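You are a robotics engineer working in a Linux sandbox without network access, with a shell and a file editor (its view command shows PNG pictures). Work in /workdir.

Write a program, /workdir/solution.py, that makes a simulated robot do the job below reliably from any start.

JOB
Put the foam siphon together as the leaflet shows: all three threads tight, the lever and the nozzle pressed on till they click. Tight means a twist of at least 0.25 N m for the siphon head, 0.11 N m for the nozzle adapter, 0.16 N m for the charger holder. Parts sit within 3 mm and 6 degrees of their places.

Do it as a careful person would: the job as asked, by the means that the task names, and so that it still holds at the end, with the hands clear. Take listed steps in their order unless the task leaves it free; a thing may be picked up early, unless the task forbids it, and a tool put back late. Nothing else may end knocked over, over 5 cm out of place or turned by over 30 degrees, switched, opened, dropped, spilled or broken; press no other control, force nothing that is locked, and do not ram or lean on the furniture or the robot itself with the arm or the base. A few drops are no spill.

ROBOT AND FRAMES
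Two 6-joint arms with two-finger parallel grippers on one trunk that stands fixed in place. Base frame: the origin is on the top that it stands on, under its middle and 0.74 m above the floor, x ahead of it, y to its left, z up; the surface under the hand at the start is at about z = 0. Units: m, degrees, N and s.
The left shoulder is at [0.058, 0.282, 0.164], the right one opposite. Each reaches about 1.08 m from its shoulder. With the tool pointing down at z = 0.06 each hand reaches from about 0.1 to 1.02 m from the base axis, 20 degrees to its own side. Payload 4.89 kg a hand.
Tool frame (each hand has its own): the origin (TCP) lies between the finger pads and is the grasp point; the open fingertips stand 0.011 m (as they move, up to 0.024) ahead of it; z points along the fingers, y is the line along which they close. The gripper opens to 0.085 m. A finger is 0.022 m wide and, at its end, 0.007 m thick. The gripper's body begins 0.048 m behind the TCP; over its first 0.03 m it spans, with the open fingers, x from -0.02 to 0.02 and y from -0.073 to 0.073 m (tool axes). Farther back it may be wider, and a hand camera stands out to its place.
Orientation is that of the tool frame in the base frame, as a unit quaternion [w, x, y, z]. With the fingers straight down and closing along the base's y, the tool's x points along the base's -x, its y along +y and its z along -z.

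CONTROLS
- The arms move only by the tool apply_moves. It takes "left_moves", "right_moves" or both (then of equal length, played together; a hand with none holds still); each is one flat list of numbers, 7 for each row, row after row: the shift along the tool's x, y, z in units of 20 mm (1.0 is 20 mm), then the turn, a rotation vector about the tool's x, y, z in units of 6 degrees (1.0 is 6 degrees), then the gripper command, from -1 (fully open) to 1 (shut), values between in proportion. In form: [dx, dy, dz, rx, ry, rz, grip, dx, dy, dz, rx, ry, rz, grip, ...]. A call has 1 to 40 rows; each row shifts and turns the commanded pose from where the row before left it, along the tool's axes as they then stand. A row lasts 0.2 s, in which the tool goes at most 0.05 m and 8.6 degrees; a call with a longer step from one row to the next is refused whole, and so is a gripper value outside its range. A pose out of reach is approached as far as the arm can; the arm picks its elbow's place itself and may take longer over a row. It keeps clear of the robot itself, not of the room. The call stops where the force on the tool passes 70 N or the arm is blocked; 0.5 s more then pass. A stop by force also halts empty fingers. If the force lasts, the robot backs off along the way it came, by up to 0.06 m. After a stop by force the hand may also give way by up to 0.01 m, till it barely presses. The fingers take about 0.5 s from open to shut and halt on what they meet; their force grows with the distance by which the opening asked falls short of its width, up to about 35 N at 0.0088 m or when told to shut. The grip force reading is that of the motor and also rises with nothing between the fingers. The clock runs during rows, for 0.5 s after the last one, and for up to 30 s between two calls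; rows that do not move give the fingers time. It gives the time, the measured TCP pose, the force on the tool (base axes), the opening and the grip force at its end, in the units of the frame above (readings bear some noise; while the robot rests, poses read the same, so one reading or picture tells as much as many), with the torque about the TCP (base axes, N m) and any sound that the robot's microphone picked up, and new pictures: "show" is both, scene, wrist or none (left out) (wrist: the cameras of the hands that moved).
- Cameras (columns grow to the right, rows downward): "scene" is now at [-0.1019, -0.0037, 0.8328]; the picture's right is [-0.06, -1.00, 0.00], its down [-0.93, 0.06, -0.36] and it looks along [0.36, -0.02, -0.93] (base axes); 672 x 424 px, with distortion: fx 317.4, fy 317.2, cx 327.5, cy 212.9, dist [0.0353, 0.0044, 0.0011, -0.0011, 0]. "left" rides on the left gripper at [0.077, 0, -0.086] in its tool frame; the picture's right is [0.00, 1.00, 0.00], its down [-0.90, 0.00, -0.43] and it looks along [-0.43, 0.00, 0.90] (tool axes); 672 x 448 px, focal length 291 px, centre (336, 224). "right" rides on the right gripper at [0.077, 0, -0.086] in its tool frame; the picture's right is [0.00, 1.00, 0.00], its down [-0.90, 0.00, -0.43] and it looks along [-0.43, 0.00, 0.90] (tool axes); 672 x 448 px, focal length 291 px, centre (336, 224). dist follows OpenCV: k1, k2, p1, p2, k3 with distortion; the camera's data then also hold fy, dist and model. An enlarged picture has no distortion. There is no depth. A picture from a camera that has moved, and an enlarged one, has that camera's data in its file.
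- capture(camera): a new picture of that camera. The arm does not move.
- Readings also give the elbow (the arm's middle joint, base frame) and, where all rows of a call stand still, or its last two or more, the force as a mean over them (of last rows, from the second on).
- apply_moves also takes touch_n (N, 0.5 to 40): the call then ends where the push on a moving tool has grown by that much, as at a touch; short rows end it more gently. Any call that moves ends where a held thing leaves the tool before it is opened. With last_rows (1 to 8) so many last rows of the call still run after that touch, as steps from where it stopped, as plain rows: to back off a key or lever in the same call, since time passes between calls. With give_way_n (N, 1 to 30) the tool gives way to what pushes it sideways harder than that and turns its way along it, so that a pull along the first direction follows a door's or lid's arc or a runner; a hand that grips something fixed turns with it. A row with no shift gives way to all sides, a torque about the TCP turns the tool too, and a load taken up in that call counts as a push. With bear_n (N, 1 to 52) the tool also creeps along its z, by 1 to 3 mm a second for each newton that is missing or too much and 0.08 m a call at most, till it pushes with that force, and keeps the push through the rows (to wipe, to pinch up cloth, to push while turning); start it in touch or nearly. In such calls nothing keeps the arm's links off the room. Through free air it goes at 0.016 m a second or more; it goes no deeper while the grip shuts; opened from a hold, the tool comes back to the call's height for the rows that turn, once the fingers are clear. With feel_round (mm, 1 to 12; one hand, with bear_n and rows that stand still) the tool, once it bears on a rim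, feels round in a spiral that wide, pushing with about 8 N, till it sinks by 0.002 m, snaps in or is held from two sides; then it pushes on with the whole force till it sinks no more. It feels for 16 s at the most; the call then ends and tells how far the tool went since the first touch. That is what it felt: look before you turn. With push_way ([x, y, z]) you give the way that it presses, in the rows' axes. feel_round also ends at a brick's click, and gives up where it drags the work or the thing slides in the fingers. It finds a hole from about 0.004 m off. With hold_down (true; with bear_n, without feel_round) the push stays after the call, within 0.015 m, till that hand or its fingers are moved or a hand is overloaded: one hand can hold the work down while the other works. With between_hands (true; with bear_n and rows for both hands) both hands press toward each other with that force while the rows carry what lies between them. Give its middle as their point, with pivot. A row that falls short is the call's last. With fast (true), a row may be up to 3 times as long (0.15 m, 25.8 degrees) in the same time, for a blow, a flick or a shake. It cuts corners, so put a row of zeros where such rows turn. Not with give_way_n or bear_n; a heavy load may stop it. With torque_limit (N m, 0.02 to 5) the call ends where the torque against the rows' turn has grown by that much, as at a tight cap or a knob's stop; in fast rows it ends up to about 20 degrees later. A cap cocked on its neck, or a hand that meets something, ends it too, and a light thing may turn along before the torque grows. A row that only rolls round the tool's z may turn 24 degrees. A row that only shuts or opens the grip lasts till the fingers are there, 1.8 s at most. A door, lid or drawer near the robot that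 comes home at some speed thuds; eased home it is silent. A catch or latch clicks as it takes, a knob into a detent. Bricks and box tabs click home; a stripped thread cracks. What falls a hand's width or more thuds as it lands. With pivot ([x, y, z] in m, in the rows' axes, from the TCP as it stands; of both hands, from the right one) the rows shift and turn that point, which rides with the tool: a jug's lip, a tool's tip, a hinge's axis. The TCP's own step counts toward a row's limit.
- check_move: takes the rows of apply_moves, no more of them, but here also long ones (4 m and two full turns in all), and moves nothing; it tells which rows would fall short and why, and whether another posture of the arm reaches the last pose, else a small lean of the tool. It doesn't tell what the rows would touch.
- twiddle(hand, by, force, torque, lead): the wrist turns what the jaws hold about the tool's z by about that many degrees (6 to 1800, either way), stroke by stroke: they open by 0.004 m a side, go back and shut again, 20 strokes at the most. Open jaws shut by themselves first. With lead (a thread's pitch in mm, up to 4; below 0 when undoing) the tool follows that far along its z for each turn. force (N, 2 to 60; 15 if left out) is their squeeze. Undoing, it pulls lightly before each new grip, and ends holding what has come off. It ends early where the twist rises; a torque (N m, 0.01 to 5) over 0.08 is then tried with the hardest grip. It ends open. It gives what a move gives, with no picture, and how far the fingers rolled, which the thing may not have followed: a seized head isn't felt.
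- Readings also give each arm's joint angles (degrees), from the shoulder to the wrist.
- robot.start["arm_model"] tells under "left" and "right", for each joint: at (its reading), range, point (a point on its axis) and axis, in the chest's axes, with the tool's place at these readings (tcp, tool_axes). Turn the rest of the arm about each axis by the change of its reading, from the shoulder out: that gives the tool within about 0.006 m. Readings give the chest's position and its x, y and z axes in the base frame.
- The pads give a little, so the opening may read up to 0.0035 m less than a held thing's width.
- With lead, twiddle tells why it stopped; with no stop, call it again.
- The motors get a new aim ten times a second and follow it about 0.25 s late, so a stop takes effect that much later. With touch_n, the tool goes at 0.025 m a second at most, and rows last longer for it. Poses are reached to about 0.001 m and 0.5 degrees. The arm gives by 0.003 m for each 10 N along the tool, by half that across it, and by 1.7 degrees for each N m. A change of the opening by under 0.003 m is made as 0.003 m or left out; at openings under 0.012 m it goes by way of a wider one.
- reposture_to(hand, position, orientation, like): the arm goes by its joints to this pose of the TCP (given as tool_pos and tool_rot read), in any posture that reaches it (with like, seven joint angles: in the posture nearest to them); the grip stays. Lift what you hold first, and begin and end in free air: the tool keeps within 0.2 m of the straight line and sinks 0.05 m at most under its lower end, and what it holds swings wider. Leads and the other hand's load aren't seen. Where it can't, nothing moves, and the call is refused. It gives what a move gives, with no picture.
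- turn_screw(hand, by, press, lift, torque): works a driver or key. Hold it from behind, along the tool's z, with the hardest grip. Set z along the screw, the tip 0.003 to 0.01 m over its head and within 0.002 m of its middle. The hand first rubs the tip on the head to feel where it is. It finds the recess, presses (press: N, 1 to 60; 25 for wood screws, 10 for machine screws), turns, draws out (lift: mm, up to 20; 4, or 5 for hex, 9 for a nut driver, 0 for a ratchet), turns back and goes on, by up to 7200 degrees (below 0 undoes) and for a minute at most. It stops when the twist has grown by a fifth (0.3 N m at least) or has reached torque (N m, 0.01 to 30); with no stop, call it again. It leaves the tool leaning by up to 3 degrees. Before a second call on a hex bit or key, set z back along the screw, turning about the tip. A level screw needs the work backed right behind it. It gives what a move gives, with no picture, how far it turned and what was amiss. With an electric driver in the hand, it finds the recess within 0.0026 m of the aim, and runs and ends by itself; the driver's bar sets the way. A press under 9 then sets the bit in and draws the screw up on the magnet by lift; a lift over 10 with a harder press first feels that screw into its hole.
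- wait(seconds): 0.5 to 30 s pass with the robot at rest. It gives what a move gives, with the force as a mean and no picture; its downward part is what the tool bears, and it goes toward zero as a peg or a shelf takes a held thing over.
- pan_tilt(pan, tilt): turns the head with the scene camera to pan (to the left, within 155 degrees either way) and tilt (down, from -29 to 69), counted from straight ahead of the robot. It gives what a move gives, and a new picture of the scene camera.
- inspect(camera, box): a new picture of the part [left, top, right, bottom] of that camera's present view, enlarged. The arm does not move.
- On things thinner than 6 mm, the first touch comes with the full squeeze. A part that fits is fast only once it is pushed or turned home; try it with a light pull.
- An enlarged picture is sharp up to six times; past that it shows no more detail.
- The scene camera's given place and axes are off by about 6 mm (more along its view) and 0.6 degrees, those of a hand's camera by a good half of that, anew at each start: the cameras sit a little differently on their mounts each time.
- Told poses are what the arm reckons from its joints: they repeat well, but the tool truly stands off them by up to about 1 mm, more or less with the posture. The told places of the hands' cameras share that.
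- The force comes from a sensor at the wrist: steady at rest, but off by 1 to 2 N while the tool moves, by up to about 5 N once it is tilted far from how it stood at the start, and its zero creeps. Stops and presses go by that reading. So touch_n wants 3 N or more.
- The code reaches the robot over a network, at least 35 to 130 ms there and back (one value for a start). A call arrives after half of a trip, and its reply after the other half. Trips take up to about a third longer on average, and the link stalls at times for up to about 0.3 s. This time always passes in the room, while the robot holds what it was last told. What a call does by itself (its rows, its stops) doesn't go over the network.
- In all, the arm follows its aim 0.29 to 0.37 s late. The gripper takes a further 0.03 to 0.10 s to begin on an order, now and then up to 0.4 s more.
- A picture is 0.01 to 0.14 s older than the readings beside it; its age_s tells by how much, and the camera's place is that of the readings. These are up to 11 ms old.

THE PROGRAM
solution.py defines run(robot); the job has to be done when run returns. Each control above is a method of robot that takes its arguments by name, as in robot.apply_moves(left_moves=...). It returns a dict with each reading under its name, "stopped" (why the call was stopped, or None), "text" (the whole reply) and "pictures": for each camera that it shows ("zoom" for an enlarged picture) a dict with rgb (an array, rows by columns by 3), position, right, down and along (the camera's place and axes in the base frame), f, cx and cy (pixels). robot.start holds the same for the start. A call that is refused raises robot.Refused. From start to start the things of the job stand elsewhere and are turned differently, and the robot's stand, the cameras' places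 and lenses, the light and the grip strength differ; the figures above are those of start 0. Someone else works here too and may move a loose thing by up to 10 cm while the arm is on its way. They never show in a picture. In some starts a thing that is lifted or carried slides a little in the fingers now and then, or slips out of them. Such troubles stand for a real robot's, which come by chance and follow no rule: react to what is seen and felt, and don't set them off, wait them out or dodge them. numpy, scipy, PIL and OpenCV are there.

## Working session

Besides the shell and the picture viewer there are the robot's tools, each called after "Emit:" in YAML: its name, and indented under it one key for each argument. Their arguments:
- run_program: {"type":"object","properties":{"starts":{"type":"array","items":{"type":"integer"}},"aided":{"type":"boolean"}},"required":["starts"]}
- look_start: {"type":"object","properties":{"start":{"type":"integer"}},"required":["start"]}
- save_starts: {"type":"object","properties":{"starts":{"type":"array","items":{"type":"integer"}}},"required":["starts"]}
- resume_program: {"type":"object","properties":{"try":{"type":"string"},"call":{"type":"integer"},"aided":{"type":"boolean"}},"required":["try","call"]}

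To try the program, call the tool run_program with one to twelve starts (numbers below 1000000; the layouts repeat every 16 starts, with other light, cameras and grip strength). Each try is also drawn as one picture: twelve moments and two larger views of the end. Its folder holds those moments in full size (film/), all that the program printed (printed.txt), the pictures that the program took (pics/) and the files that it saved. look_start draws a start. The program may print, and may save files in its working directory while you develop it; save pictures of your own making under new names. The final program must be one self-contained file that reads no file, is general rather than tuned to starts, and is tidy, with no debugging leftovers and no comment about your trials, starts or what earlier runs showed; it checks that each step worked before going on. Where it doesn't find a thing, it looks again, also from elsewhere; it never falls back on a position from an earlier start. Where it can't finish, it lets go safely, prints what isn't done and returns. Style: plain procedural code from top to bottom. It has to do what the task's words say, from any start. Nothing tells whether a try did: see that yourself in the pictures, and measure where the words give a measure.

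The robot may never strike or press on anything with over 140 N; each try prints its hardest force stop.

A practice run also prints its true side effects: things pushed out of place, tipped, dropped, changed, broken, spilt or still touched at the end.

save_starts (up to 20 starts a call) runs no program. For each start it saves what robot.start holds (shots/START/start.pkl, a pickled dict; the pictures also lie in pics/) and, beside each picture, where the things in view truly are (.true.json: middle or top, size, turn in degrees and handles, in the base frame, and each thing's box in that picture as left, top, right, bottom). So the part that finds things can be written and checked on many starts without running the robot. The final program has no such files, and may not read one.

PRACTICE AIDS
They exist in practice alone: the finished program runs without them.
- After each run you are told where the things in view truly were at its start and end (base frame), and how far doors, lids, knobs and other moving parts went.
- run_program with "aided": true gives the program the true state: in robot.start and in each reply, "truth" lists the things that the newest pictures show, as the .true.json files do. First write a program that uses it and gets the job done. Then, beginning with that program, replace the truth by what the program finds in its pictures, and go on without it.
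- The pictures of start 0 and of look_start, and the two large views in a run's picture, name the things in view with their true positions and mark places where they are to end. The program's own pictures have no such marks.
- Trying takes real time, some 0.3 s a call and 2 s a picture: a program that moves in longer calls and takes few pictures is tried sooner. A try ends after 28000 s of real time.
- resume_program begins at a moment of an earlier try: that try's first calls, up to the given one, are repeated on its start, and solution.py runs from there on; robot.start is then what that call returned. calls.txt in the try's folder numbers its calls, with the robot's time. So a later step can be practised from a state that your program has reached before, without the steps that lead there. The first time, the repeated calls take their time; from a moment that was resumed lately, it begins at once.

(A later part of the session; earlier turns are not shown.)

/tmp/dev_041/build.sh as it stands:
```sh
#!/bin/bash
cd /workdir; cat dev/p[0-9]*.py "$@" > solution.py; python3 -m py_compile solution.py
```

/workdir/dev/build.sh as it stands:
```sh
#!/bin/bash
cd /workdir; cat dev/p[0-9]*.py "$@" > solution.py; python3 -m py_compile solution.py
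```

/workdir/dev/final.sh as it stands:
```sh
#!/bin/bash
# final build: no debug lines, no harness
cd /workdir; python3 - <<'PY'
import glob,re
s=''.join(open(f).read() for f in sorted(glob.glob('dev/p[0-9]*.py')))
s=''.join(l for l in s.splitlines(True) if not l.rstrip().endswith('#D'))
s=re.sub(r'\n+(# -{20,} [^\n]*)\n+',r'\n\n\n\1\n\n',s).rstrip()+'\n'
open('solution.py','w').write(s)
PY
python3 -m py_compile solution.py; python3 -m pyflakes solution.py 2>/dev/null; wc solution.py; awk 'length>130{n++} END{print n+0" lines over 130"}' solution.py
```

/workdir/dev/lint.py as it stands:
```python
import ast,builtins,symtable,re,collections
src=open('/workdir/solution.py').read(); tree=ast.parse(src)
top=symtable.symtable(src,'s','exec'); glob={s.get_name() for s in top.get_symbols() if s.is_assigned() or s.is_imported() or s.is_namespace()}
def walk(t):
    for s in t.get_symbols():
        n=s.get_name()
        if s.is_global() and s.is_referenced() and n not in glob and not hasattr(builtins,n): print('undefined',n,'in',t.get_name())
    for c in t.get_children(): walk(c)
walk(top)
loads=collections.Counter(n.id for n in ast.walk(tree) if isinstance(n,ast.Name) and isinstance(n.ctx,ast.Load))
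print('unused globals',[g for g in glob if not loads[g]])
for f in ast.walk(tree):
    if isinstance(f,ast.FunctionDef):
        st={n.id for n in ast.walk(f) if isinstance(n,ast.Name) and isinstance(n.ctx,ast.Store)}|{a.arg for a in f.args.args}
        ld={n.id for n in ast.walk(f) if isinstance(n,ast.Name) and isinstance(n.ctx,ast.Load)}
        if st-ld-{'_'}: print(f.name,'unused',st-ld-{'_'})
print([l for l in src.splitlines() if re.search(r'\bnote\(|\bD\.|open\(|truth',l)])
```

```bash
cd /workdir && dev/final.sh && python3 dev/lint.py; awk 'length>120' solution.py; grep -n "note(\|truth\|#D" solution.py; mkdir -p dev/old/v061 && cp dev/p*.py dev/old/v061/
```

```text
 2048 12804 98857 solution.py
0 lines over 130
unused globals []
[]
```

Emit:
run_program:
  starts: [40,41,42,43,60,61,62,63,64,65,66,67]

```text
start 40: the program ran to its end; ended at 1540 s after 725 calls; force stops 0; side effects: none; picture: runs/061_start40/film.png
truly, at the start (base frame, m): siphon bottle middle [0.307, -0.05, 0.073], turned 176.0 degrees; infusion sieve middle [0.185, -0.062, 0.018], turned -40.0 degrees; head gasket middle [0.281, 0.092, 0.023], turned 79.0 degrees; piston valve middle [0.333, 0.135, 0.02], turned -163.0 degrees; gas charger middle [0.367, -0.405, 0.033], turned 147.0 degrees; siphon head middle [0.136, 0.105, 0.028], turned 146.0 degrees; nozzle adapter middle [0.065, -0.068, 0.011], turned 82.0 degrees; siphon lever middle [0.102, -0.255, 0.008], turned 150.0 degrees; charger holder middle [0.157, -0.273, 0.023], turned 65.0 degrees; foam nozzle middle [0.38, -0.081, 0.008], turned 95.0 degrees; siphon leaflet middle [0.595, -0.078, 0.133], turned -85.0 degrees; soda gun leaflet middle [0.579, -0.74, 0.133], turned -90.0 degrees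; gun valve middle [0.347, -0.549, 0.029], turned 90.0 degrees; sieve rack middle [0.329, 0.129, 0.017], turned -101.0 degrees; gun valve middle [0.347, -0.501, 0.029], turned 90.0 degrees; gun valve middle [0.302, -0.549, 0.029], turned 90.0 degrees
truly, at the end (base frame, m): siphon bottle middle [0.306, -0.051, 0.073], turned 177.0 degrees; infusion sieve middle [0.306, -0.051, 0.14], turned -79.0 degrees; head gasket middle [0.305, -0.051, 0.15], turned 80.0 degrees; piston valve middle [0.301, -0.065, 0.18], turned -173.0 degrees; siphon head middle [0.306, -0.051, 0.162], turned 72.0 degrees; nozzle adapter middle [0.301, -0.065, 0.189], turned -13.0 degrees; siphon lever middle [0.341, -0.066, 0.169], turned 71.0 degrees; charger holder middle [0.31, -0.037, 0.21], turned -3.0 degrees; foam nozzle middle [0.301, -0.065, 0.218], turned 163.0 degrees
add_part: the holder caught on a rim

start 41: the program ran to its end; ended at 1689 s after 774 calls; force stops 0; side effects: none; picture: runs/061_start41/film.png
truly, at the start (base frame, m): siphon bottle middle [0.133, 0.097, 0.073], turned -48.0 degrees; infusion sieve middle [0.106, -0.038, 0.018], turned -101.0 degrees; head gasket middle [0.24, 0.05, 0.023], turned 90.0 degrees; piston valve middle [0.274, 0.239, 0.012], turned 147.0 degrees; gas charger middle [0.232, -0.088, 0.033], turned 40.0 degrees; siphon head middle [0.31, -0.059, 0.028], turned -78.0 degrees; nozzle adapter middle [0.142, -0.146, 0.011], turned 62.0 degrees; siphon lever middle [0.415, -0.055, 0.008], turned 38.0 degrees; charger holder middle [0.296, -0.415, 0.015], turned -13.0 degrees; foam nozzle middle [0.178, -0.051, 0.008], turned 24.0 degrees; gun valve middle [0.348, -0.501, 0.029], turned 90.0 degrees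; siphon leaflet middle [0.578, -0.12, 0.133], turned -91.0 degrees; gun valve middle [0.348, -0.549, 0.029], turned 90.0 degrees; valve rack middle [0.28, -0.525, 0.008], turned -90.0 degrees; soda gun leaflet middle [0.579, -0.74, 0.133], turned -90.0 degrees; charger rack middle [0.28, -0.235, 0.019], turned -90.0 degrees
truly, at the end (base frame, m): siphon bottle middle [0.401, 0.159, 0.073], turned -80.0 degrees; infusion sieve middle [0.4, 0.16, 0.14], turned -89.0 degrees; head gasket middle [0.4, 0.16, 0.15], turned 106.0 degrees; piston valve middle [0.402, 0.175, 0.18], turned 155.0 degrees; gas charger middle [0.399, 0.144, 0.2], turned 74.0 degrees; siphon head middle [0.401, 0.159, 0.162], turned -95.0 degrees; nozzle adapter middle [0.402, 0.175, 0.189], turned 94.0 degrees; siphon lever middle [0.362, 0.166, 0.169], turned -94.0 degrees; charger holder middle [0.399, 0.144, 0.21], turned 74.0 degrees; foam nozzle middle [0.402, 0.175, 0.218], turned -160.0 degrees
add_part: the gasket has left the fingers
add_part: the lever doesn't sit still in the fingers
add_part: no way to hand the lever over
add_part: no way to hand the lever over

start 42: the program ran to its end; ended at 1516 s after 715 calls; force stops 0; side effects: none; picture: runs/061_start42/film.png
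truly, at the start (base frame, m): siphon bottle middle [0.024, 0.172, 0.073], turned 8.0 degrees; infusion sieve middle [0.128, 0.158, 0.018], turned -9.0 degrees; head gasket middle [0.24, 0.25, 0.023], turned 90.0 degrees; piston valve middle [0.389, 0.448, 0.012], turned 71.0 degrees; gas charger middle [0.396, 0.058, 0.033], turned 27.0 degrees; siphon head middle [0.246, 0.149, 0.028], turned 82.0 degrees; nozzle adapter middle [0.351, 0.05, 0.018], turned 168.0 degrees; siphon lever middle [0.37, 0.129, 0.008], turned 35.0 degrees; charger holder middle [0.11, 0.078, 0.015], turned -83.0 degrees; foam nozzle middle [0.106, 0.217, 0.008], turned -153.0 degrees; siphon leaflet middle [0.56, 0.102, 0.133], turned -90.0 degrees; charger rack middle [0.28, -0.035, 0.019], turned -90.0 degrees; sieve rack middle [0.28, 0.295, 0.017], turned -90.0 degrees
truly, at the end (base frame, m): siphon bottle middle [0.362, -0.16, 0.073], turned -10.0 degrees; infusion sieve middle [0.363, -0.159, 0.14], turned -67.0 degrees; head gasket middle [0.363, -0.16, 0.15], turned 37.0 degrees; gas charger middle [0.377, -0.155, 0.2], turned -2.0 degrees; siphon head middle [0.362, -0.16, 0.162], turned 19.0 degrees; nozzle adapter middle [0.348, -0.165, 0.189], turned 56.0 degrees; siphon lever middle [0.372, -0.197, 0.169], turned 19.0 degrees; charger holder middle [0.377, -0.155, 0.21], turned -10.0 degrees; foam nozzle middle [0.348, -0.165, 0.218], turned 86.0 degrees
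add_part: the lever caught on a rim

start 43: the program ran to its end; ended at 2033 s after 933 calls; force stops 0; side effects: none; picture: runs/061_start43/film.png
truly, at the start (base frame, m): siphon bottle middle [0.139, -0.14, 0.073], turned -173.0 degrees; infusion sieve middle [0.094, 0.264, 0.018], turned -172.0 degrees; head gasket middle [0.24, 0.15, 0.023], turned 90.0 degrees; piston valve middle [0.334, 0.076, 0.012], turned -59.0 degrees; gas charger middle [0.443, -0.077, 0.033], turned 177.0 degrees; siphon head middle [0.136, -0.008, 0.028], turned -58.0 degrees; nozzle adapter middle [0.474, -0.195, 0.011], turned 12.0 degrees; siphon lever middle [0.359, -0.026, 0.008], turned 180.0 degrees; charger holder middle [0.269, -0.112, 0.023], turned -12.0 degrees; foam nozzle middle [0.409, 0.137, 0.008], turned -103.0 degrees; siphon leaflet middle [0.583, 0.052, 0.133], turned -88.0 degrees; soda gun leaflet middle [0.579, -0.64, 0.133], turned -90.0 degrees; gun valve middle [0.347, -0.401, 0.029], turned 90.0 degrees; gun valve middle [0.347, -0.449, 0.029], turned 90.0 degrees; gun valve middle [0.302, -0.401, 0.029], turned 90.0 degrees; gun valve middle [0.302, -0.449, 0.029], turned 90.0 degrees
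truly, at the end (base frame, m): siphon bottle middle [0.258, 0.006, 0.073], turned -149.0 degrees; piston valve middle [0.254, 0.02, 0.18], turned 3.0 degrees; siphon head middle [0.258, 0.006, 0.162], turned -72.0 degrees; nozzle adapter middle [0.254, 0.02, 0.189], turned 124.0 degrees; siphon lever middle [0.221, -0.003, 0.169], turned -73.0 degrees; charger holder middle [0.263, -0.009, 0.21], turned 54.0 degrees; foam nozzle middle [0.254, 0.02, 0.218], turned -91.0 degrees
add_part: the fingers closed to 0.000 m on the valve
add_part: the valve caught on a rim
take_places: the nozzle has left the fingers
add_part: the nozzle has to be fetched again

start 60: the program ran to its end; ended at 1805 s after 810 calls; force stops 0; side effects: none; picture: runs/061_start60/film.png
truly, at the start (base frame, m): siphon bottle middle [0.06, 0.125, 0.073], turned -86.0 degrees; head gasket middle [0.233, 0.244, 0.023], turned 87.0 degrees; piston valve middle [0.164, 0.119, 0.012], turned -107.0 degrees; gas charger middle [0.305, 0.15, 0.033], turned 47.0 degrees; siphon head middle [0.412, 0.185, 0.028], turned -107.0 degrees; nozzle adapter middle [0.405, -0.144, 0.011], turned 168.0 degrees; siphon lever middle [0.416, 0.098, 0.008], turned 29.0 degrees; charger holder middle [0.237, 0.115, 0.015], turned 65.0 degrees; foam nozzle middle [0.154, -0.049, 0.008], turned 107.0 degrees; siphon leaflet middle [0.581, 0.014, 0.133], turned -95.0 degrees; charger rack middle [0.28, -0.035, 0.019], turned -90.0 degrees; sieve rack middle [0.275, 0.286, 0.017], turned -93.0 degrees; gun valve middle [0.347, -0.301, 0.029], turned 90.0 degrees
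truly, at the end (base frame, m): siphon bottle middle [0.296, -0.161, 0.073], turned -77.0 degrees; infusion sieve middle [0.296, -0.161, 0.14], turned 176.0 degrees; head gasket middle [0.297, -0.161, 0.15], turned -45.0 degrees; piston valve middle [0.308, -0.152, 0.18], turned -153.0 degrees; gas charger middle [0.284, -0.17, 0.2], turned 12.0 degrees; siphon head middle [0.296, -0.161, 0.162], turned -144.0 degrees; nozzle adapter middle [0.309, -0.152, 0.189], turned 85.0 degrees; siphon lever middle [0.276, -0.128, 0.169], turned -143.0 degrees; charger holder middle [0.284, -0.17, 0.21], turned 107.0 degrees; foam nozzle middle [0.309, -0.152, 0.218], turned 124.0 degrees
take_places: the gasket has left the fingers
add_part: the gasket has to be fetched again
take_places: the nozzle has left the fingers
add_part: the nozzle has to be fetched again
add_part: the nozzle has left the fingers

start 61: the program ran to its end; ended at 1318 s after 676 calls; force stops 0; side effects: none; picture: runs/061_start61/film.png
truly, at the start (base frame, m): siphon bottle middle [0.116, 0.083, 0.073], turned -79.0 degrees; infusion sieve middle [0.401, 0.228, 0.018], turned 176.0 degrees; head gasket middle [0.219, 0.249, 0.023], turned 91.0 degrees; piston valve middle [0.108, 0.25, 0.012], turned -129.0 degrees; gas charger middle [0.418, -0.156, 0.033], turned -134.0 degrees; siphon head middle [0.467, 0.35, 0.028], turned 118.0 degrees; nozzle adapter middle [0.308, 0.114, 0.011], turned -16.0 degrees; siphon lever middle [0.139, 0.168, 0.008], turned 91.0 degrees; charger holder middle [0.099, -0.047, 0.015], turned 157.0 degrees; foam nozzle middle [0.248, 0.093, 0.008], turned -166.0 degrees; siphon leaflet middle [0.59, 0.047, 0.133], turned -91.0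 degrees; charger rack middle [0.28, -0.035, 0.019], turned -90.0 degrees; sieve rack middle [0.258, 0.295, 0.017], turned -89.0 degrees
truly, at the end (base frame, m): siphon bottle middle [0.406, 0.021, 0.073], turned -112.0 degrees; infusion sieve middle [0.406, 0.021, 0.14], turned 128.0 degrees; head gasket middle [0.405, 0.022, 0.15], turned 64.0 degrees; gas charger middle [0.407, 0.036, 0.2], turned -124.0 degrees; siphon head middle [0.406, 0.021, 0.162], turned 87.0 degrees; nozzle adapter middle [0.405, 0.006, 0.189], turned 161.0 degrees; siphon lever middle [0.444, 0.016, 0.169], turned 88.0 degrees; charger holder middle [0.406, 0.036, 0.21], turned 128.0 degrees; foam nozzle middle [0.405, 0.006, 0.218], turned -159.0 degrees

start 62: the program ran to its end; ended at 1456 s after 672 calls; force stops 0; side effects: none; picture: runs/061_start62/film.png
truly, at the start (base frame, m): siphon bottle middle [0.39, 0.045, 0.073], turned -85.0 degrees; infusion sieve middle [0.375, 0.145, 0.022], turned 72.0 degrees; head gasket middle [0.24, 0.15, 0.023], turned 90.0 degrees; piston valve middle [0.434, 0.275, 0.012], turned 21.0 degrees; gas charger middle [0.225, 0.055, 0.033], turned 53.0 degrees; siphon head middle [0.168, 0.295, 0.028], turned -51.0 degrees; nozzle adapter middle [0.082, -0.055, 0.011], turned -90.0 degrees; siphon lever middle [0.158, -0.073, 0.008], turned 102.0 degrees; charger holder middle [0.392, -0.237, 0.015], turned -33.0 degrees; foam nozzle middle [0.256, -0.268, 0.008], turned 118.0 degrees; siphon leaflet middle [0.581, 0.01, 0.133], turned -84.0 degrees; gun valve middle [0.347, -0.401, 0.029], turned 90.0 degrees; gun valve middle [0.347, -0.449, 0.029], turned 90.0 degrees; gun valve middle [0.302, -0.401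, 0.029], turned 90.0 degrees; charger rack middle [0.28, -0.135, 0.019], turned -90.0 degrees
truly, at the end (base frame, m): siphon bottle middle [0.393, 0.042, 0.073], turned -80.0 degrees; piston valve middle [0.392, 0.057, 0.18], turned 39.0 degrees; gas charger middle [0.396, 0.027, 0.2], turned 36.0 degrees; siphon head middle [0.393, 0.042, 0.162], turned -84.0 degrees; nozzle adapter middle [0.392, 0.057, 0.189], turned -119.0 degrees; siphon lever middle [0.355, 0.041, 0.169], turned -85.0 degrees; charger holder middle [0.395, 0.027, 0.21], turned 125.0 degrees; foam nozzle middle [0.392, 0.057, 0.218], turned 6.0 degrees
add_part: the adapter has left the fingers

start 63: the program ran to its end; ended at 1423 s after 689 calls; force stops 0; side effects: none; picture: runs/061_start63/film.png
truly, at the start (base frame, m): siphon bottle middle [0.392, 0.075, 0.073], turned 34.0 degrees; infusion sieve middle [0.232, 0.092, 0.018], turned -85.0 degrees; head gasket middle [0.26, 0.213, 0.023], turned 68.0 degrees; gas charger middle [0.236, -0.259, 0.033], turned -57.0 degrees; siphon head middle [0.367, 0.308, 0.036], turned 16.0 degrees; nozzle adapter middle [0.414, -0.161, 0.011], turned -104.0 degrees; siphon lever middle [0.304, 0.031, 0.008], turned -8.0 degrees; charger holder middle [0.268, -0.166, 0.023], turned -99.0 degrees; foam nozzle middle [0.403, -0.078, 0.008], turned -90.0 degrees; siphon leaflet middle [0.554, 0.071, 0.133], turned -93.0 degrees; gun valve middle [0.347, -0.401, 0.029], turned 90.0 degrees; sieve rack middle [0.314, 0.24, 0.017], turned -112.0 degrees; gun valve middle [0.347, -0.449, 0.029], turned 90.0 degrees; gun valve middle [0.302, -0.401, 0.029], turned 90.0 degrees; gun valve middle [0.302, -0.449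, 0.029], turned 90.0 degrees
truly, at the end (base frame, m): siphon bottle middle [0.392, 0.074, 0.073], turned 39.0 degrees; infusion sieve middle [0.391, 0.074, 0.14], turned -100.0 degrees; head gasket middle [0.392, 0.074, 0.15], turned 68.0 degrees; piston valve middle [0.376, 0.076, 0.18], turned -23.0 degrees; gas charger middle [0.407, 0.073, 0.2], turned -12.0 degrees; siphon head middle [0.392, 0.074, 0.162], turned -6.0 degrees; nozzle adapter middle [0.377, 0.076, 0.189], turned -121.0 degrees; siphon lever middle [0.385, 0.036, 0.169], turned -6.0 degrees; charger holder middle [0.407, 0.073, 0.21], turned 148.0 degrees; foam nozzle middle [0.377, 0.076, 0.218], turned 58.0 degrees
add_part: the holder is no longer where it was

start 64: the program ran to its end; ended at 1414 s after 698 calls; force stops 0; side effects: none; picture: runs/061_start64/film.png
truly, at the start (base frame, m): siphon bottle middle [0.295, 0.043, 0.073], turned -170.0 degrees; infusion sieve middle [0.38, 0.203, 0.018], turned -84.0 degrees; head gasket middle [0.24, 0.15, 0.023], turned 90.0 degrees; piston valve middle [0.178, 0.19, 0.012], turned 179.0 degrees; gas charger middle [0.144, -0.162, 0.033], turned 38.0 degrees; siphon head middle [0.087, 0.148, 0.028], turned 38.0 degrees; nozzle adapter middle [0.205, -0.216, 0.011], turned 28.0 degrees; siphon lever middle [0.406, 0.116, 0.008], turned -36.0 degrees; charger holder middle [0.161, 0.053, 0.015], turned -117.0 degrees; foam nozzle middle [0.111, -0.018, 0.008], turned 63.0 degrees; siphon leaflet middle [0.587, 0.033, 0.133], turned -90.0 degrees; soda gun leaflet middle [0.579, -0.64, 0.133], turned -90.0 degrees; gun valve middle [0.348, -0.401, 0.029], turned 90.0 degrees; gun valve middle [0.348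, -0.449, 0.029], turned 90.0 degrees; sieve rack middle [0.28, 0.195, 0.017], turned -90.0 degrees
truly, at the end (base frame, m): siphon bottle middle [0.294, 0.042, 0.073], turned -177.0 degrees; infusion sieve middle [0.294, 0.042, 0.14], turned -41.0 degrees; head gasket middle [0.294, 0.042, 0.15], turned 70.0 degrees; piston valve middle [0.28, 0.046, 0.18], turned 112.0 degrees; siphon head middle [0.294, 0.042, 0.162], turned -15.0 degrees; nozzle adapter middle [0.28, 0.046, 0.189], turned 129.0 degrees; siphon lever middle [0.281, 0.005, 0.169], turned -15.0 degrees; charger holder middle [0.309, 0.038, 0.21], turned 129.0 degrees; foam nozzle middle [0.28, 0.046, 0.218], turned 42.0 degrees

start 65: the program ran to its end; ended at 2056 s after 915 calls; force stops 0; side effects: none; picture: runs/061_start65/film.png
truly, at the start (base frame, m): siphon bottle middle [0.324, 0.107, 0.073], turned -35.0 degrees; infusion sieve middle [0.413, 0.099, 0.018], turned -95.0 degrees; head gasket middle [0.248, 0.212, 0.023], turned 98.0 degrees; gas charger middle [0.401, 0.204, 0.033], turned 72.0 degrees; siphon head middle [0.257, 0.423, 0.028], turned -50.0 degrees; nozzle adapter middle [0.055, 0.072, 0.011], turned -172.0 degrees; siphon lever middle [0.196, -0.121, 0.006], turned 122.0 degrees; charger holder middle [0.131, 0.087, 0.015], turned -27.0 degrees; foam nozzle middle [0.401, -0.177, 0.008], turned 123.0 degrees; charger rack middle [0.302, -0.065, 0.019], turned -79.0 degrees; siphon leaflet middle [0.588, 0.215, 0.133], turned -100.0 degrees; sieve rack middle [0.281, 0.263, 0.017], turned -82.0 degrees
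truly, at the end (base frame, m): siphon bottle middle [0.322, 0.106, 0.073], turned -31.0 degrees; gas charger middle [0.322, 0.091, 0.2], turned 47.0 degrees; siphon head middle [0.322, 0.106, 0.162], turned -89.0 degrees; nozzle adapter middle [0.322, 0.121, 0.189], turned -127.0 degrees; siphon lever middle [0.283, 0.109, 0.169], turned -89.0 degrees; charger holder middle [0.322, 0.091, 0.21], turned 46.0 degrees; foam nozzle middle [0.322, 0.121, 0.218], turned -126.0 degrees
add_part: the adapter has left the fingers
add_part: the adapter is no longer where it was
add_part: the lever doesn't sit still in the fingers
add_part: the lever has left the fingers
add_part: the lever doesn't sit still in the fingers
add_part: no room to work on the lever

start 66: the program ran to its end; ended at 1312 s after 644 calls; force stops 0; side effects: none; picture: runs/061_start66/film.png
truly, at the start (base frame, m): siphon bottle middle [0.308, 0.015, 0.073], turned 38.0 degrees; infusion sieve middle [0.088, 0.142, 0.018], turned -42.0 degrees; head gasket middle [0.221, 0.162, 0.023], turned 94.0 degrees; piston valve middle [0.0, 0.128, 0.012], turned 162.0 degrees; gas charger middle [0.154, 0.007, 0.033], turned -37.0 degrees; siphon head middle [-0.005, 0.213, 0.028], turned 9.0 degrees; nozzle adapter middle [0.088, -0.035, 0.011], turned -100.0 degrees; siphon lever middle [0.219, 0.077, 0.008], turned -85.0 degrees; charger holder middle [0.083, -0.107, 0.015], turned -89.0 degrees; foam nozzle middle [0.366, -0.129, 0.008], turned -40.0 degrees; siphon leaflet middle [0.535, 0.144, 0.133], turned -83.0 degrees; soda gun leaflet middle [0.529, -0.64, 0.133], turned -90.0 degrees; gun valve middle [0.297, -0.401, 0.029], turned 90.0 degrees
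truly, at the end (base frame, m): siphon bottle middle [0.307, 0.014, 0.073], turned 35.0 degrees; infusion sieve middle [0.307, 0.015, 0.14], turned -66.0 degrees; head gasket middle [0.307, 0.015, 0.15], turned 75.0 degrees; piston valve middle [0.294, 0.021, 0.18], turned 154.0 degrees; gas charger middle [0.321, 0.007, 0.2], turned -16.0 degrees; siphon head middle [0.307, 0.014, 0.162], turned -27.0 degrees; nozzle adapter middle [0.294, 0.021, 0.189], turned -134.0 degrees; siphon lever middle [0.287, -0.019, 0.169], turned -26.0 degrees; charger holder middle [0.321, 0.007, 0.21], turned 123.0 degrees; foam nozzle middle [0.294, 0.021, 0.218], turned 50.0 degrees

start 67: the program ran to its end; ended at 1676 s after 783 calls; force stops 0; side effects: none; picture: runs/061_start67/film.png
truly, at the start (base frame, m): siphon bottle middle [0.125, 0.1, 0.073], turned -168.0 degrees; infusion sieve middle [0.13, 0.295, 0.018], turned 37.0 degrees; head gasket middle [0.249, 0.277, 0.023], turned 96.0 degrees; gas charger middle [0.216, 0.182, 0.033], turned 176.0 degrees; siphon head middle [0.399, 0.172, 0.028], turned 87.0 degrees; nozzle adapter middle [0.217, -0.178, 0.011], turned -90.0 degrees; siphon lever middle [0.391, -0.149, 0.008], turned 33.0 degrees; charger holder middle [0.228, 0.095, 0.015], turned -78.0 degrees; foam nozzle middle [0.312, 0.077, 0.008], turned -11.0 degrees; siphon leaflet middle [0.562, 0.093, 0.133], turned -92.0 degrees; charger rack middle [0.302, -0.037, 0.019], turned -89.0 degrees; sieve rack middle [0.284, 0.325, 0.017], turned -84.0 degrees
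truly, at the end (base frame, m): siphon bottle middle [0.176, -0.042, 0.073], turned 165.0 degrees; piston valve middle [0.176, -0.058, 0.18], turned 88.0 degrees; gas charger middle [0.175, -0.027, 0.2], turned 161.0 degrees; siphon head middle [0.176, -0.042, 0.162], turned 91.0 degrees; nozzle adapter middle [0.176, -0.057, 0.189], turned 106.0 degrees; siphon lever middle [0.214, -0.044, 0.169], turned 91.0 degrees; charger holder middle [0.175, -0.027, 0.21], turned 143.0 degrees; foam nozzle middle [0.176, -0.057, 0.218], turned 157.0 degrees
add_part: the fingers closed to 0.000 m on the valve
add_part: the fingers closed to 0.010 m on the valve
add_part: the left hand met something on its way in
```

View /workdir/runs/061_start65/film.png

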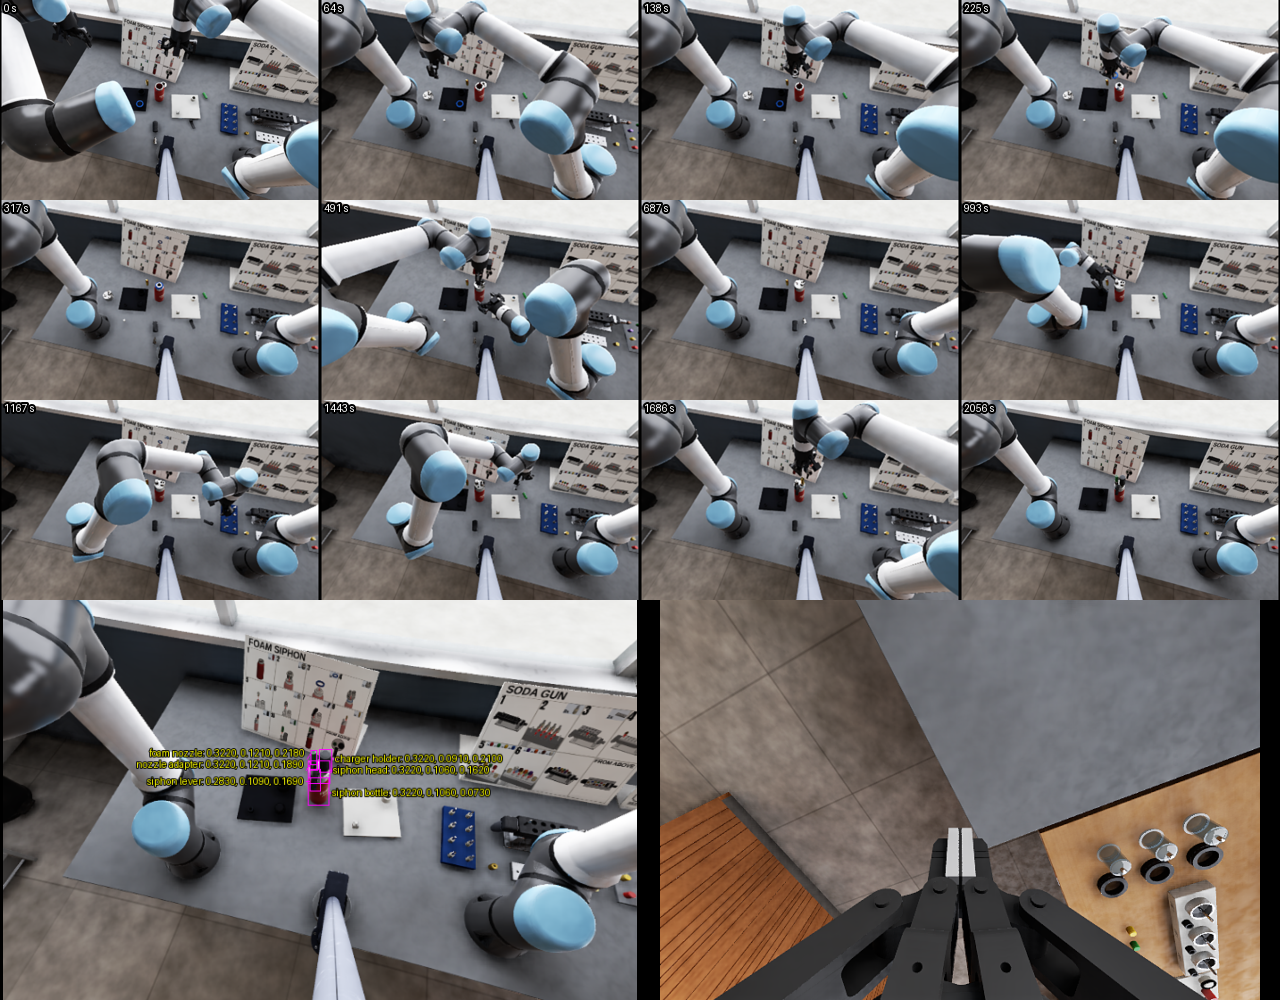

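View /workdir/runs/061_start43/film.png

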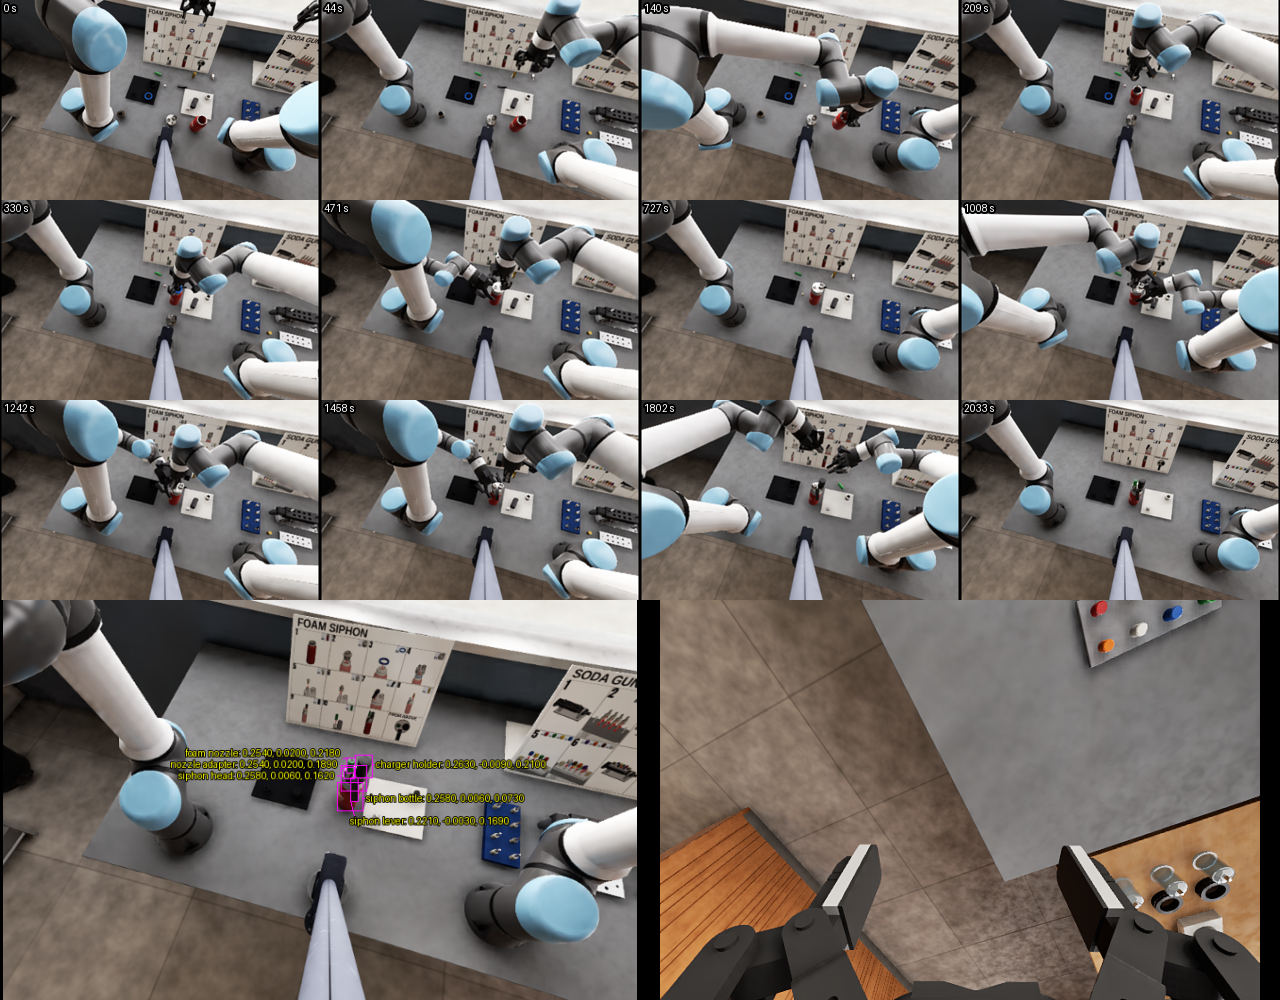

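```bash
cd /workdir; cp solution.py dev/old/v061/solution_final.py; ls runs/061_start65; ls runs/061_start65/pics | wc -l; df -h /workdir | tail -1
```

```text
calls.txt
film
film.png
pics
printed.txt
solution.py
438
/dev/vda        252G  5.0G   77G   7% /
```

```bash
cd /workdir && dev/build.sh dev/dbg.py
```

```text
(no output)
```

Emit:
run_program:
  starts: [41,65,67,43,42]
  aided: true

```text
start 41: the program ran to its end; ended at 1658 s after 752 calls; force stops 0; side effects: none; picture: runs/062_start41/film.png
truly, at the start (base frame, m): siphon bottle middle [0.133, 0.097, 0.073], turned -48.0 degrees; infusion sieve middle [0.106, -0.038, 0.018], turned -101.0 degrees; head gasket middle [0.24, 0.05, 0.023], turned 90.0 degrees; piston valve middle [0.274, 0.239, 0.012], turned 147.0 degrees; gas charger middle [0.232, -0.088, 0.033], turned 40.0 degrees; siphon head middle [0.31, -0.059, 0.028], turned -78.0 degrees; nozzle adapter middle [0.142, -0.146, 0.011], turned 62.0 degrees; siphon lever middle [0.415, -0.055, 0.008], turned 38.0 degrees; charger holder middle [0.296, -0.415, 0.015], turned -13.0 degrees; foam nozzle middle [0.178, -0.051, 0.008], turned 24.0 degrees; gun valve middle [0.348, -0.501, 0.029], turned 90.0 degrees; siphon leaflet middle [0.578, -0.12, 0.133], turned -91.0 degrees; gun valve middle [0.348, -0.549, 0.029], turned 90.0 degrees; valve rack middle [0.28, -0.525, 0.008], turned -90.0 degrees; soda gun leaflet middle [0.579, -0.74, 0.133], turned -90.0 degrees; charger rack middle [0.28, -0.235, 0.019], turned -90.0 degrees
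truly, at the end (base frame, m): siphon bottle middle [0.403, 0.158, 0.073], turned -49.0 degrees; infusion sieve middle [0.403, 0.158, 0.14], turned -89.0 degrees; head gasket middle [0.403, 0.159, 0.15], turned -77.0 degrees; piston valve middle [0.403, 0.174, 0.18], turned 153.0 degrees; gas charger middle [0.404, 0.143, 0.2], turned 65.0 degrees; siphon head middle [0.403, 0.158, 0.162], turned -89.0 degrees; nozzle adapter middle [0.403, 0.173, 0.189], turned -65.0 degrees; siphon lever middle [0.364, 0.161, 0.169], turned -90.0 degrees; charger holder middle [0.403, 0.143, 0.21], turned 61.0 degrees; foam nozzle middle [0.403, 0.173, 0.218], turned -5.0 degrees
calls 752 real 2052

start 65: the program ran to its end; ended at 1037 s after 354 calls; force stops 0; side effects: none; picture: runs/062_start65/film.png
truly, at the start (base frame, m): siphon bottle middle [0.324, 0.107, 0.073], turned -35.0 degrees; infusion sieve middle [0.413, 0.099, 0.018], turned -95.0 degrees; head gasket middle [0.248, 0.212, 0.023], turned 98.0 degrees; gas charger middle [0.401, 0.204, 0.033], turned 72.0 degrees; siphon head middle [0.257, 0.423, 0.028], turned -50.0 degrees; nozzle adapter middle [0.055, 0.072, 0.011], turned -172.0 degrees; siphon lever middle [0.196, -0.121, 0.006], turned 122.0 degrees; charger holder middle [0.131, 0.087, 0.015], turned -27.0 degrees; foam nozzle middle [0.401, -0.177, 0.008], turned 123.0 degrees; charger rack middle [0.302, -0.065, 0.019], turned -79.0 degrees; siphon leaflet middle [0.588, 0.215, 0.133], turned -100.0 degrees; sieve rack middle [0.281, 0.263, 0.017], turned -82.0 degrees
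truly, at the end (base frame, m): siphon bottle middle [0.324, 0.107, 0.073], turned -35.0 degrees; infusion sieve middle [0.324, 0.106, 0.14], turned -80.0 degrees; head gasket middle [0.323, 0.107, 0.151], turned 86.0 degrees; piston valve middle [0.126, 0.272, 0.012], turned -165.0 degrees; gas charger middle [0.401, 0.204, 0.033], turned 72.0 degrees; siphon head middle [0.491, 0.563, 0.029], turned 116.0 degrees; nozzle adapter middle [0.055, 0.072, 0.011], turned -172.0 degrees; siphon lever middle [0.196, -0.121, 0.006], turned 122.0 degrees; charger holder middle [0.131, 0.087, 0.015], turned -27.0 degrees; foam nozzle middle [0.401, -0.177, 0.008], turned 123.0 degrees
Not done: head, valve, adapter, lever, charger, holder, nozzle
calls 354 real 897

start 67: the program ran to its end; ended at 1893 s after 865 calls; force stops 0; side effects: none; picture: runs/062_start67/film.png
truly, at the start (base frame, m): siphon bottle middle [0.125, 0.1, 0.073], turned -168.0 degrees; infusion sieve middle [0.13, 0.295, 0.018], turned 37.0 degrees; head gasket middle [0.249, 0.277, 0.023], turned 96.0 degrees; gas charger middle [0.216, 0.182, 0.033], turned 176.0 degrees; siphon head middle [0.399, 0.172, 0.028], turned 87.0 degrees; nozzle adapter middle [0.217, -0.178, 0.011], turned -90.0 degrees; siphon lever middle [0.391, -0.149, 0.008], turned 33.0 degrees; charger holder middle [0.228, 0.095, 0.015], turned -78.0 degrees; foam nozzle middle [0.312, 0.077, 0.008], turned -11.0 degrees; siphon leaflet middle [0.562, 0.093, 0.133], turned -92.0 degrees; charger rack middle [0.302, -0.037, 0.019], turned -89.0 degrees; sieve rack middle [0.284, 0.325, 0.017], turned -84.0 degrees
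truly, at the end (base frame, m): siphon bottle middle [0.178, -0.039, 0.073], turned 170.0 degrees; gas charger middle [0.164, -0.046, 0.2], turned 167.0 degrees; siphon head middle [0.178, -0.039, 0.162], turned -155.0 degrees; nozzle adapter middle [0.192, -0.033, 0.189], turned 76.0 degrees; siphon lever middle [0.164, -0.003, 0.169], turned -155.0 degrees; charger holder middle [0.164, -0.046, 0.21], turned 132.0 degrees; foam nozzle middle [0.192, -0.033, 0.218], turned -41.0 degrees
calls 865 real 2167

start 43: the program ran to its end; ended at 1913 s after 835 calls; force stops 0; side effects: none; picture: runs/062_start43/film.png
truly, at the start (base frame, m): siphon bottle middle [0.139, -0.14, 0.073], turned -173.0 degrees; infusion sieve middle [0.094, 0.264, 0.018], turned -172.0 degrees; head gasket middle [0.24, 0.15, 0.023], turned 90.0 degrees; piston valve middle [0.334, 0.076, 0.012], turned -59.0 degrees; gas charger middle [0.443, -0.077, 0.033], turned 177.0 degrees; siphon head middle [0.136, -0.008, 0.028], turned -58.0 degrees; nozzle adapter middle [0.474, -0.195, 0.011], turned 12.0 degrees; siphon lever middle [0.359, -0.026, 0.008], turned 180.0 degrees; charger holder middle [0.269, -0.112, 0.023], turned -12.0 degrees; foam nozzle middle [0.409, 0.137, 0.008], turned -103.0 degrees; siphon leaflet middle [0.583, 0.052, 0.133], turned -88.0 degrees; soda gun leaflet middle [0.579, -0.64, 0.133], turned -90.0 degrees; gun valve middle [0.347, -0.401, 0.029], turned 90.0 degrees; gun valve middle [0.347, -0.449, 0.029], turned 90.0 degrees; gun valve middle [0.302, -0.401, 0.029], turned 90.0 degrees; gun valve middle [0.302, -0.449, 0.029], turned 90.0 degrees
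truly, at the end (base frame, m): siphon bottle middle [0.135, -0.139, 0.073], turned -173.0 degrees; head gasket middle [0.135, -0.138, 0.15], turned 111.0 degrees; piston valve middle [0.128, -0.125, 0.18], turned -20.0 degrees; gas charger middle [0.143, -0.152, 0.2], turned 148.0 degrees; siphon head middle [0.135, -0.139, 0.162], turned -63.0 degrees; nozzle adapter middle [0.129, -0.125, 0.189], turned -63.0 degrees; siphon lever middle [0.099, -0.153, 0.169], turned -64.0 degrees; charger holder middle [0.142, -0.152, 0.21], turned 138.0 degrees; foam nozzle middle [0.129, -0.125, 0.218], turned 34.0 degrees
calls 835 real 2241

start 42: the program ran to its end; ended at 1464 s after 692 calls; force stops 0; side effects: none; picture: runs/062_start42/film.png
truly, at the start (base frame, m): siphon bottle middle [0.024, 0.172, 0.073], turned 8.0 degrees; infusion sieve middle [0.128, 0.158, 0.018], turned -9.0 degrees; head gasket middle [0.24, 0.25, 0.023], turned 90.0 degrees; piston valve middle [0.389, 0.448, 0.012], turned 71.0 degrees; gas charger middle [0.396, 0.058, 0.033], turned 27.0 degrees; siphon head middle [0.246, 0.149, 0.028], turned 82.0 degrees; nozzle adapter middle [0.351, 0.05, 0.018], turned 168.0 degrees; siphon lever middle [0.37, 0.129, 0.008], turned 35.0 degrees; charger holder middle [0.11, 0.078, 0.015], turned -83.0 degrees; foam nozzle middle [0.106, 0.217, 0.008], turned -153.0 degrees; siphon leaflet middle [0.56, 0.102, 0.133], turned -90.0 degrees; charger rack middle [0.28, -0.035, 0.019], turned -90.0 degrees; sieve rack middle [0.28, 0.295, 0.017], turned -90.0 degrees
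truly, at the end (base frame, m): siphon bottle middle [0.359, -0.162, 0.073], turned 26.0 degrees; infusion sieve middle [0.36, -0.163, 0.14], turned -49.0 degrees; head gasket middle [0.359, -0.162, 0.15], turned 37.0 degrees; gas charger middle [0.372, -0.154, 0.2], turned 14.0 degrees; siphon head middle [0.359, -0.162, 0.162], turned 30.0 degrees; nozzle adapter middle [0.346, -0.17, 0.189], turned -119.0 degrees; siphon lever middle [0.376, -0.197, 0.169], turned 30.0 degrees; charger holder middle [0.372, -0.154, 0.21], turned 40.0 degrees; foam nozzle middle [0.346, -0.17, 0.218], turned -40.0 degrees
calls 692 real 1891
```

```bash
cd /workdir; awk '/start head/{p=1} p' runs/062_start65/log.txt | cut -c1-190 | head -70
```

```text
[157 322s] start head 0
[158 324s] saved head real 326
[165 349s] close head 0.68 [257.6 422.6  28. ] yaw-50 tilt0 T@165[257 423  28] yaw-50 tilt0
[165 349s] way left 0 30 58
[168 360s] hover head 0.57 [-0.3  0.  -0.1 -0.   0.   0.2] [257.6 422.6  28. ] yaw-50 tilt0 T@168[257 423  28] yaw-50 tilt0
[173 368s] load head 0.63 0.63 [ 0.1 -0.2  0.2 -0.2 -0.3  0. ] [280.2 442.2  79.6] yaw-50 tilt0 T@173[280 442  80] yaw-50 tilt0
[173 368s] plan head left 280 True
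[174 368s] STOP stopped in row 4 (left hand): the held thing left the tool; the commanded pose is now the measured one
[175 371s] load head 0.01 0.11 [-11.5  -0.6   8.6  -0.2  23.2  -0.4] [280.9 441.6 232. ] yaw-50 tilt0 T@175[484 632  37] yaw-161 tilt116
[176 373s] TROUBLE take_places the head has left the fingers
[176 373s] TROUBLE add_part the head has to be fetched again
[177 378s] start head 1
[182 392s] close head 0.0 [280.9 441.7  28.1] yaw-50 tilt0 T@182[491 563  29] yaw116 tilt90
[190 424s] close head 0.0 [280.9 441.7  28.1] yaw-50 tilt0 T@190[491 563  29] yaw116 tilt90
[206 469s] close head 0.28 [-79.1 259.8  30.7] yaw92 tilt158 T@206[491 563  29] yaw116 tilt90
[210 481s] close head 0.15 [-61.1  49.   35.1] yaw-10 tilt90 T@210[491 563  29] yaw116 tilt90
[230 556s] close head 0.24 [ -81.3 -333.9   37.8] yaw-141 tilt91 T@216[491 563  29] yaw116 tilt90
[235 575s] close head 0.23 [-82.1 296.2  37.1] yaw179 tilt91 T@216[491 563  29] yaw116 tilt90
[239 596s] close head 0.1 [ -70.6 -266.    31.7] yaw-86 tilt143 T@216[491 563  29] yaw116 tilt90
[244 617s] close head 0.21 [-79.7 -75.6  24.7] yaw-155 tilt118 T@216[491 563  29] yaw116 tilt90
[266 722s] close head 0.62 [490.  562.9  29.9] yaw116 tilt90 T@266[491 563  29] yaw116 tilt90
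[266 722s] way left 1 5 58
[269 732s] hover head 0.23 [ 1.1  0.3 -0.   0.  -0.1  0.1] [490.  562.9  29.9] yaw116 tilt90 T@269[491 563  29] yaw116 tilt90
[269 732s] TROUBLE add_part the head is no longer where it was
[271 739s] start head 2
[276 754s] close head 0.54 [490.4 563.2  30.1] yaw117 tilt89 T@276[491 563  29] yaw116 tilt90
[276 754s] way left 1 15 58
[279 767s] hover head 0.25 [-0.2 -0.4 -0.  -0.1  0.1  0.6] [490.4 563.2  30.1] yaw117 tilt89 T@279[491 563  29] yaw116 tilt90
[279 767s] TROUBLE add_part the head is no longer where it was
[280 773s] start head 3
[285 788s] close head 0.54 [490.6 563.3  30.1] yaw116 tilt89 T@285[491 563  29] yaw116 tilt90
[285 788s] way left 1 5 58
[288 801s] hover head 0.26 [ 0.7  0.  -0.  -0.   0.  -0.1] [490.6 563.3  30.1] yaw116 tilt89 T@288[491 563  29] yaw116 tilt90
[288 801s] TROUBLE add_part the head is no longer where it was
[290 808s] start head 4
[296 825s] close head 0.55 [490.5 563.   29.9] yaw117 tilt89 T@296[491 563  29] yaw116 tilt90
[296 825s] way left 1 5 58
[299 839s] hover head 0.24 [ 0.8  0.2 -0.  -0.   0.   0.1] [490.5 563.   29.9] yaw117 tilt89 T@299[491 563  29] yaw116 tilt90
[299 839s] TROUBLE add_part the head is no longer where it was
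[301 846s] start head 5
[306 861s] close head 0.55 [490.6 563.   30.1] yaw117 tilt89 T@306[491 563  29] yaw116 tilt90
[306 861s] way left 1 5 58
[310 880s] hover head 0.32 [-0.7 -0.  -0.  -0.   0.1 -0.2] [490.6 563.   30.1] yaw117 tilt89 T@310[491 563  29] yaw116 tilt90
[310 880s] TROUBLE add_part the head is no longer where it was
[312 887s] start head 6
[317 903s] close head 0.57 [490.6 563.   30. ] yaw116 tilt90 T@317[491 563  29] yaw116 tilt90
[317 903s] way left 1 5 58
[320 916s] hover head 0.25 [ 0.4  0.6 -0.   0.  -0.   0.1] [490.6 563.   30. ] yaw116 tilt90 T@320[491 563  29] yaw116 tilt90
[320 916s] TROUBLE add_part the head is no longer where it was
[321 921s] start head 7
[327 938s] close head 0.56 [490.5 563.1  30. ] yaw117 tilt89 T@327[491 563  29] yaw116 tilt90
[327 938s] way left 1 5 58
[331 958s] hover head 0.32 [-0.6 -0.4 -0.  -0.   0.1 -0.2] [490.5 563.1  30. ] yaw117 tilt89 T@331[491 563  29] yaw116 tilt90
[331 958s] TROUBLE add_part the head is no longer where it was
[332 963s] start head 8
[338 980s] close head 0.56 [490.4 562.9  29.7] yaw117 tilt90 T@338[491 563  29] yaw116 tilt90
[338 980s] way left 1 5 58
[341 993s] hover head 0.28 [ 0.8  0.5 -0.   0.  -0.   0.2] [490.4 562.9  29.7] yaw117 tilt90 T@341[491 563  29] yaw116 tilt90
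[341 993s] TROUBLE add_part the head is no longer where it was
[343 1000s] start head 9
[349 1017s] close head 0.54 [490.5 563.   29.9] yaw117 tilt89 T@349[491 563  29] yaw116 tilt90
[349 1017s] way left 1 16 58
[352 1030s] hover head 0.31 [-0.3  0.1 -0.  -0.1  0.1 -0.1] [490.5 563.   29.9] yaw117 tilt89 T@352[491 563  29] yaw116 tilt90
[352 1030s] TROUBLE add_part the head is no longer where it was
[354 1037s] end ('head', 'valve', 'adapter', 'lever', 'charger', 'holder', 'nozzle')
```

```bash
cd /workdir && for s in 41 67 43 42; do echo == $s; grep -E "TROUBLE|STOP|thud|drag|met |MOVED" runs/062_start$s/log.txt | cut -c1-170; done
```

```text
== 41
[113 245s] TROUBLE add_part the gasket has left the fingers
[155 362s] STOP stopped in row 8 (right hand): the held thing left the tool; the commanded pose is now the measured one
[157 365s] TROUBLE take_places the gasket has left the fingers
[157 365s] TROUBLE add_part the gasket has to be fetched again
== 67
[188 393s] STOP stopped in row 4 (right hand): the held thing left the tool; the commanded pose is now the measured one
[190 396s] TROUBLE add_part the head has left the fingers
[489 1058s] met [ 0.4  0.5 -7.   0.  -0.1 -0.1] [ 41.6  15.6 132.8 151.  120.   84.6] [-0.8, 0.6, 0.4] stopped in row 2 (right hand): the force on the tool changed by as 
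[490 1060s] TROUBLE add_part the right hand met something on its way in
[537 1155s] HEARD thud
[537 1155s] STOP stopped in row 29 (right hand): the held thing left the tool; the commanded pose is now the measured one
[539 1163s] TROUBLE take_places the lever has left the fingers
[539 1163s] TROUBLE add_part the lever has to be fetched again
[829 1792s] TROUBLE add_part no free way for the right arm
== 43
[54 152s] STOP stopped in row 4 (left hand): the held thing left the tool; the commanded pose is now the measured one
[492 1094s] TROUBLE add_part no way to hand the lever over
[512 1146s] STOP stopped in row 4 (left hand): the held thing left the tool; the commanded pose is now the measured one
[514 1149s] TROUBLE add_part the lever has left the fingers
[555 1256s] TROUBLE add_part no way to hand the lever over
== 42
```

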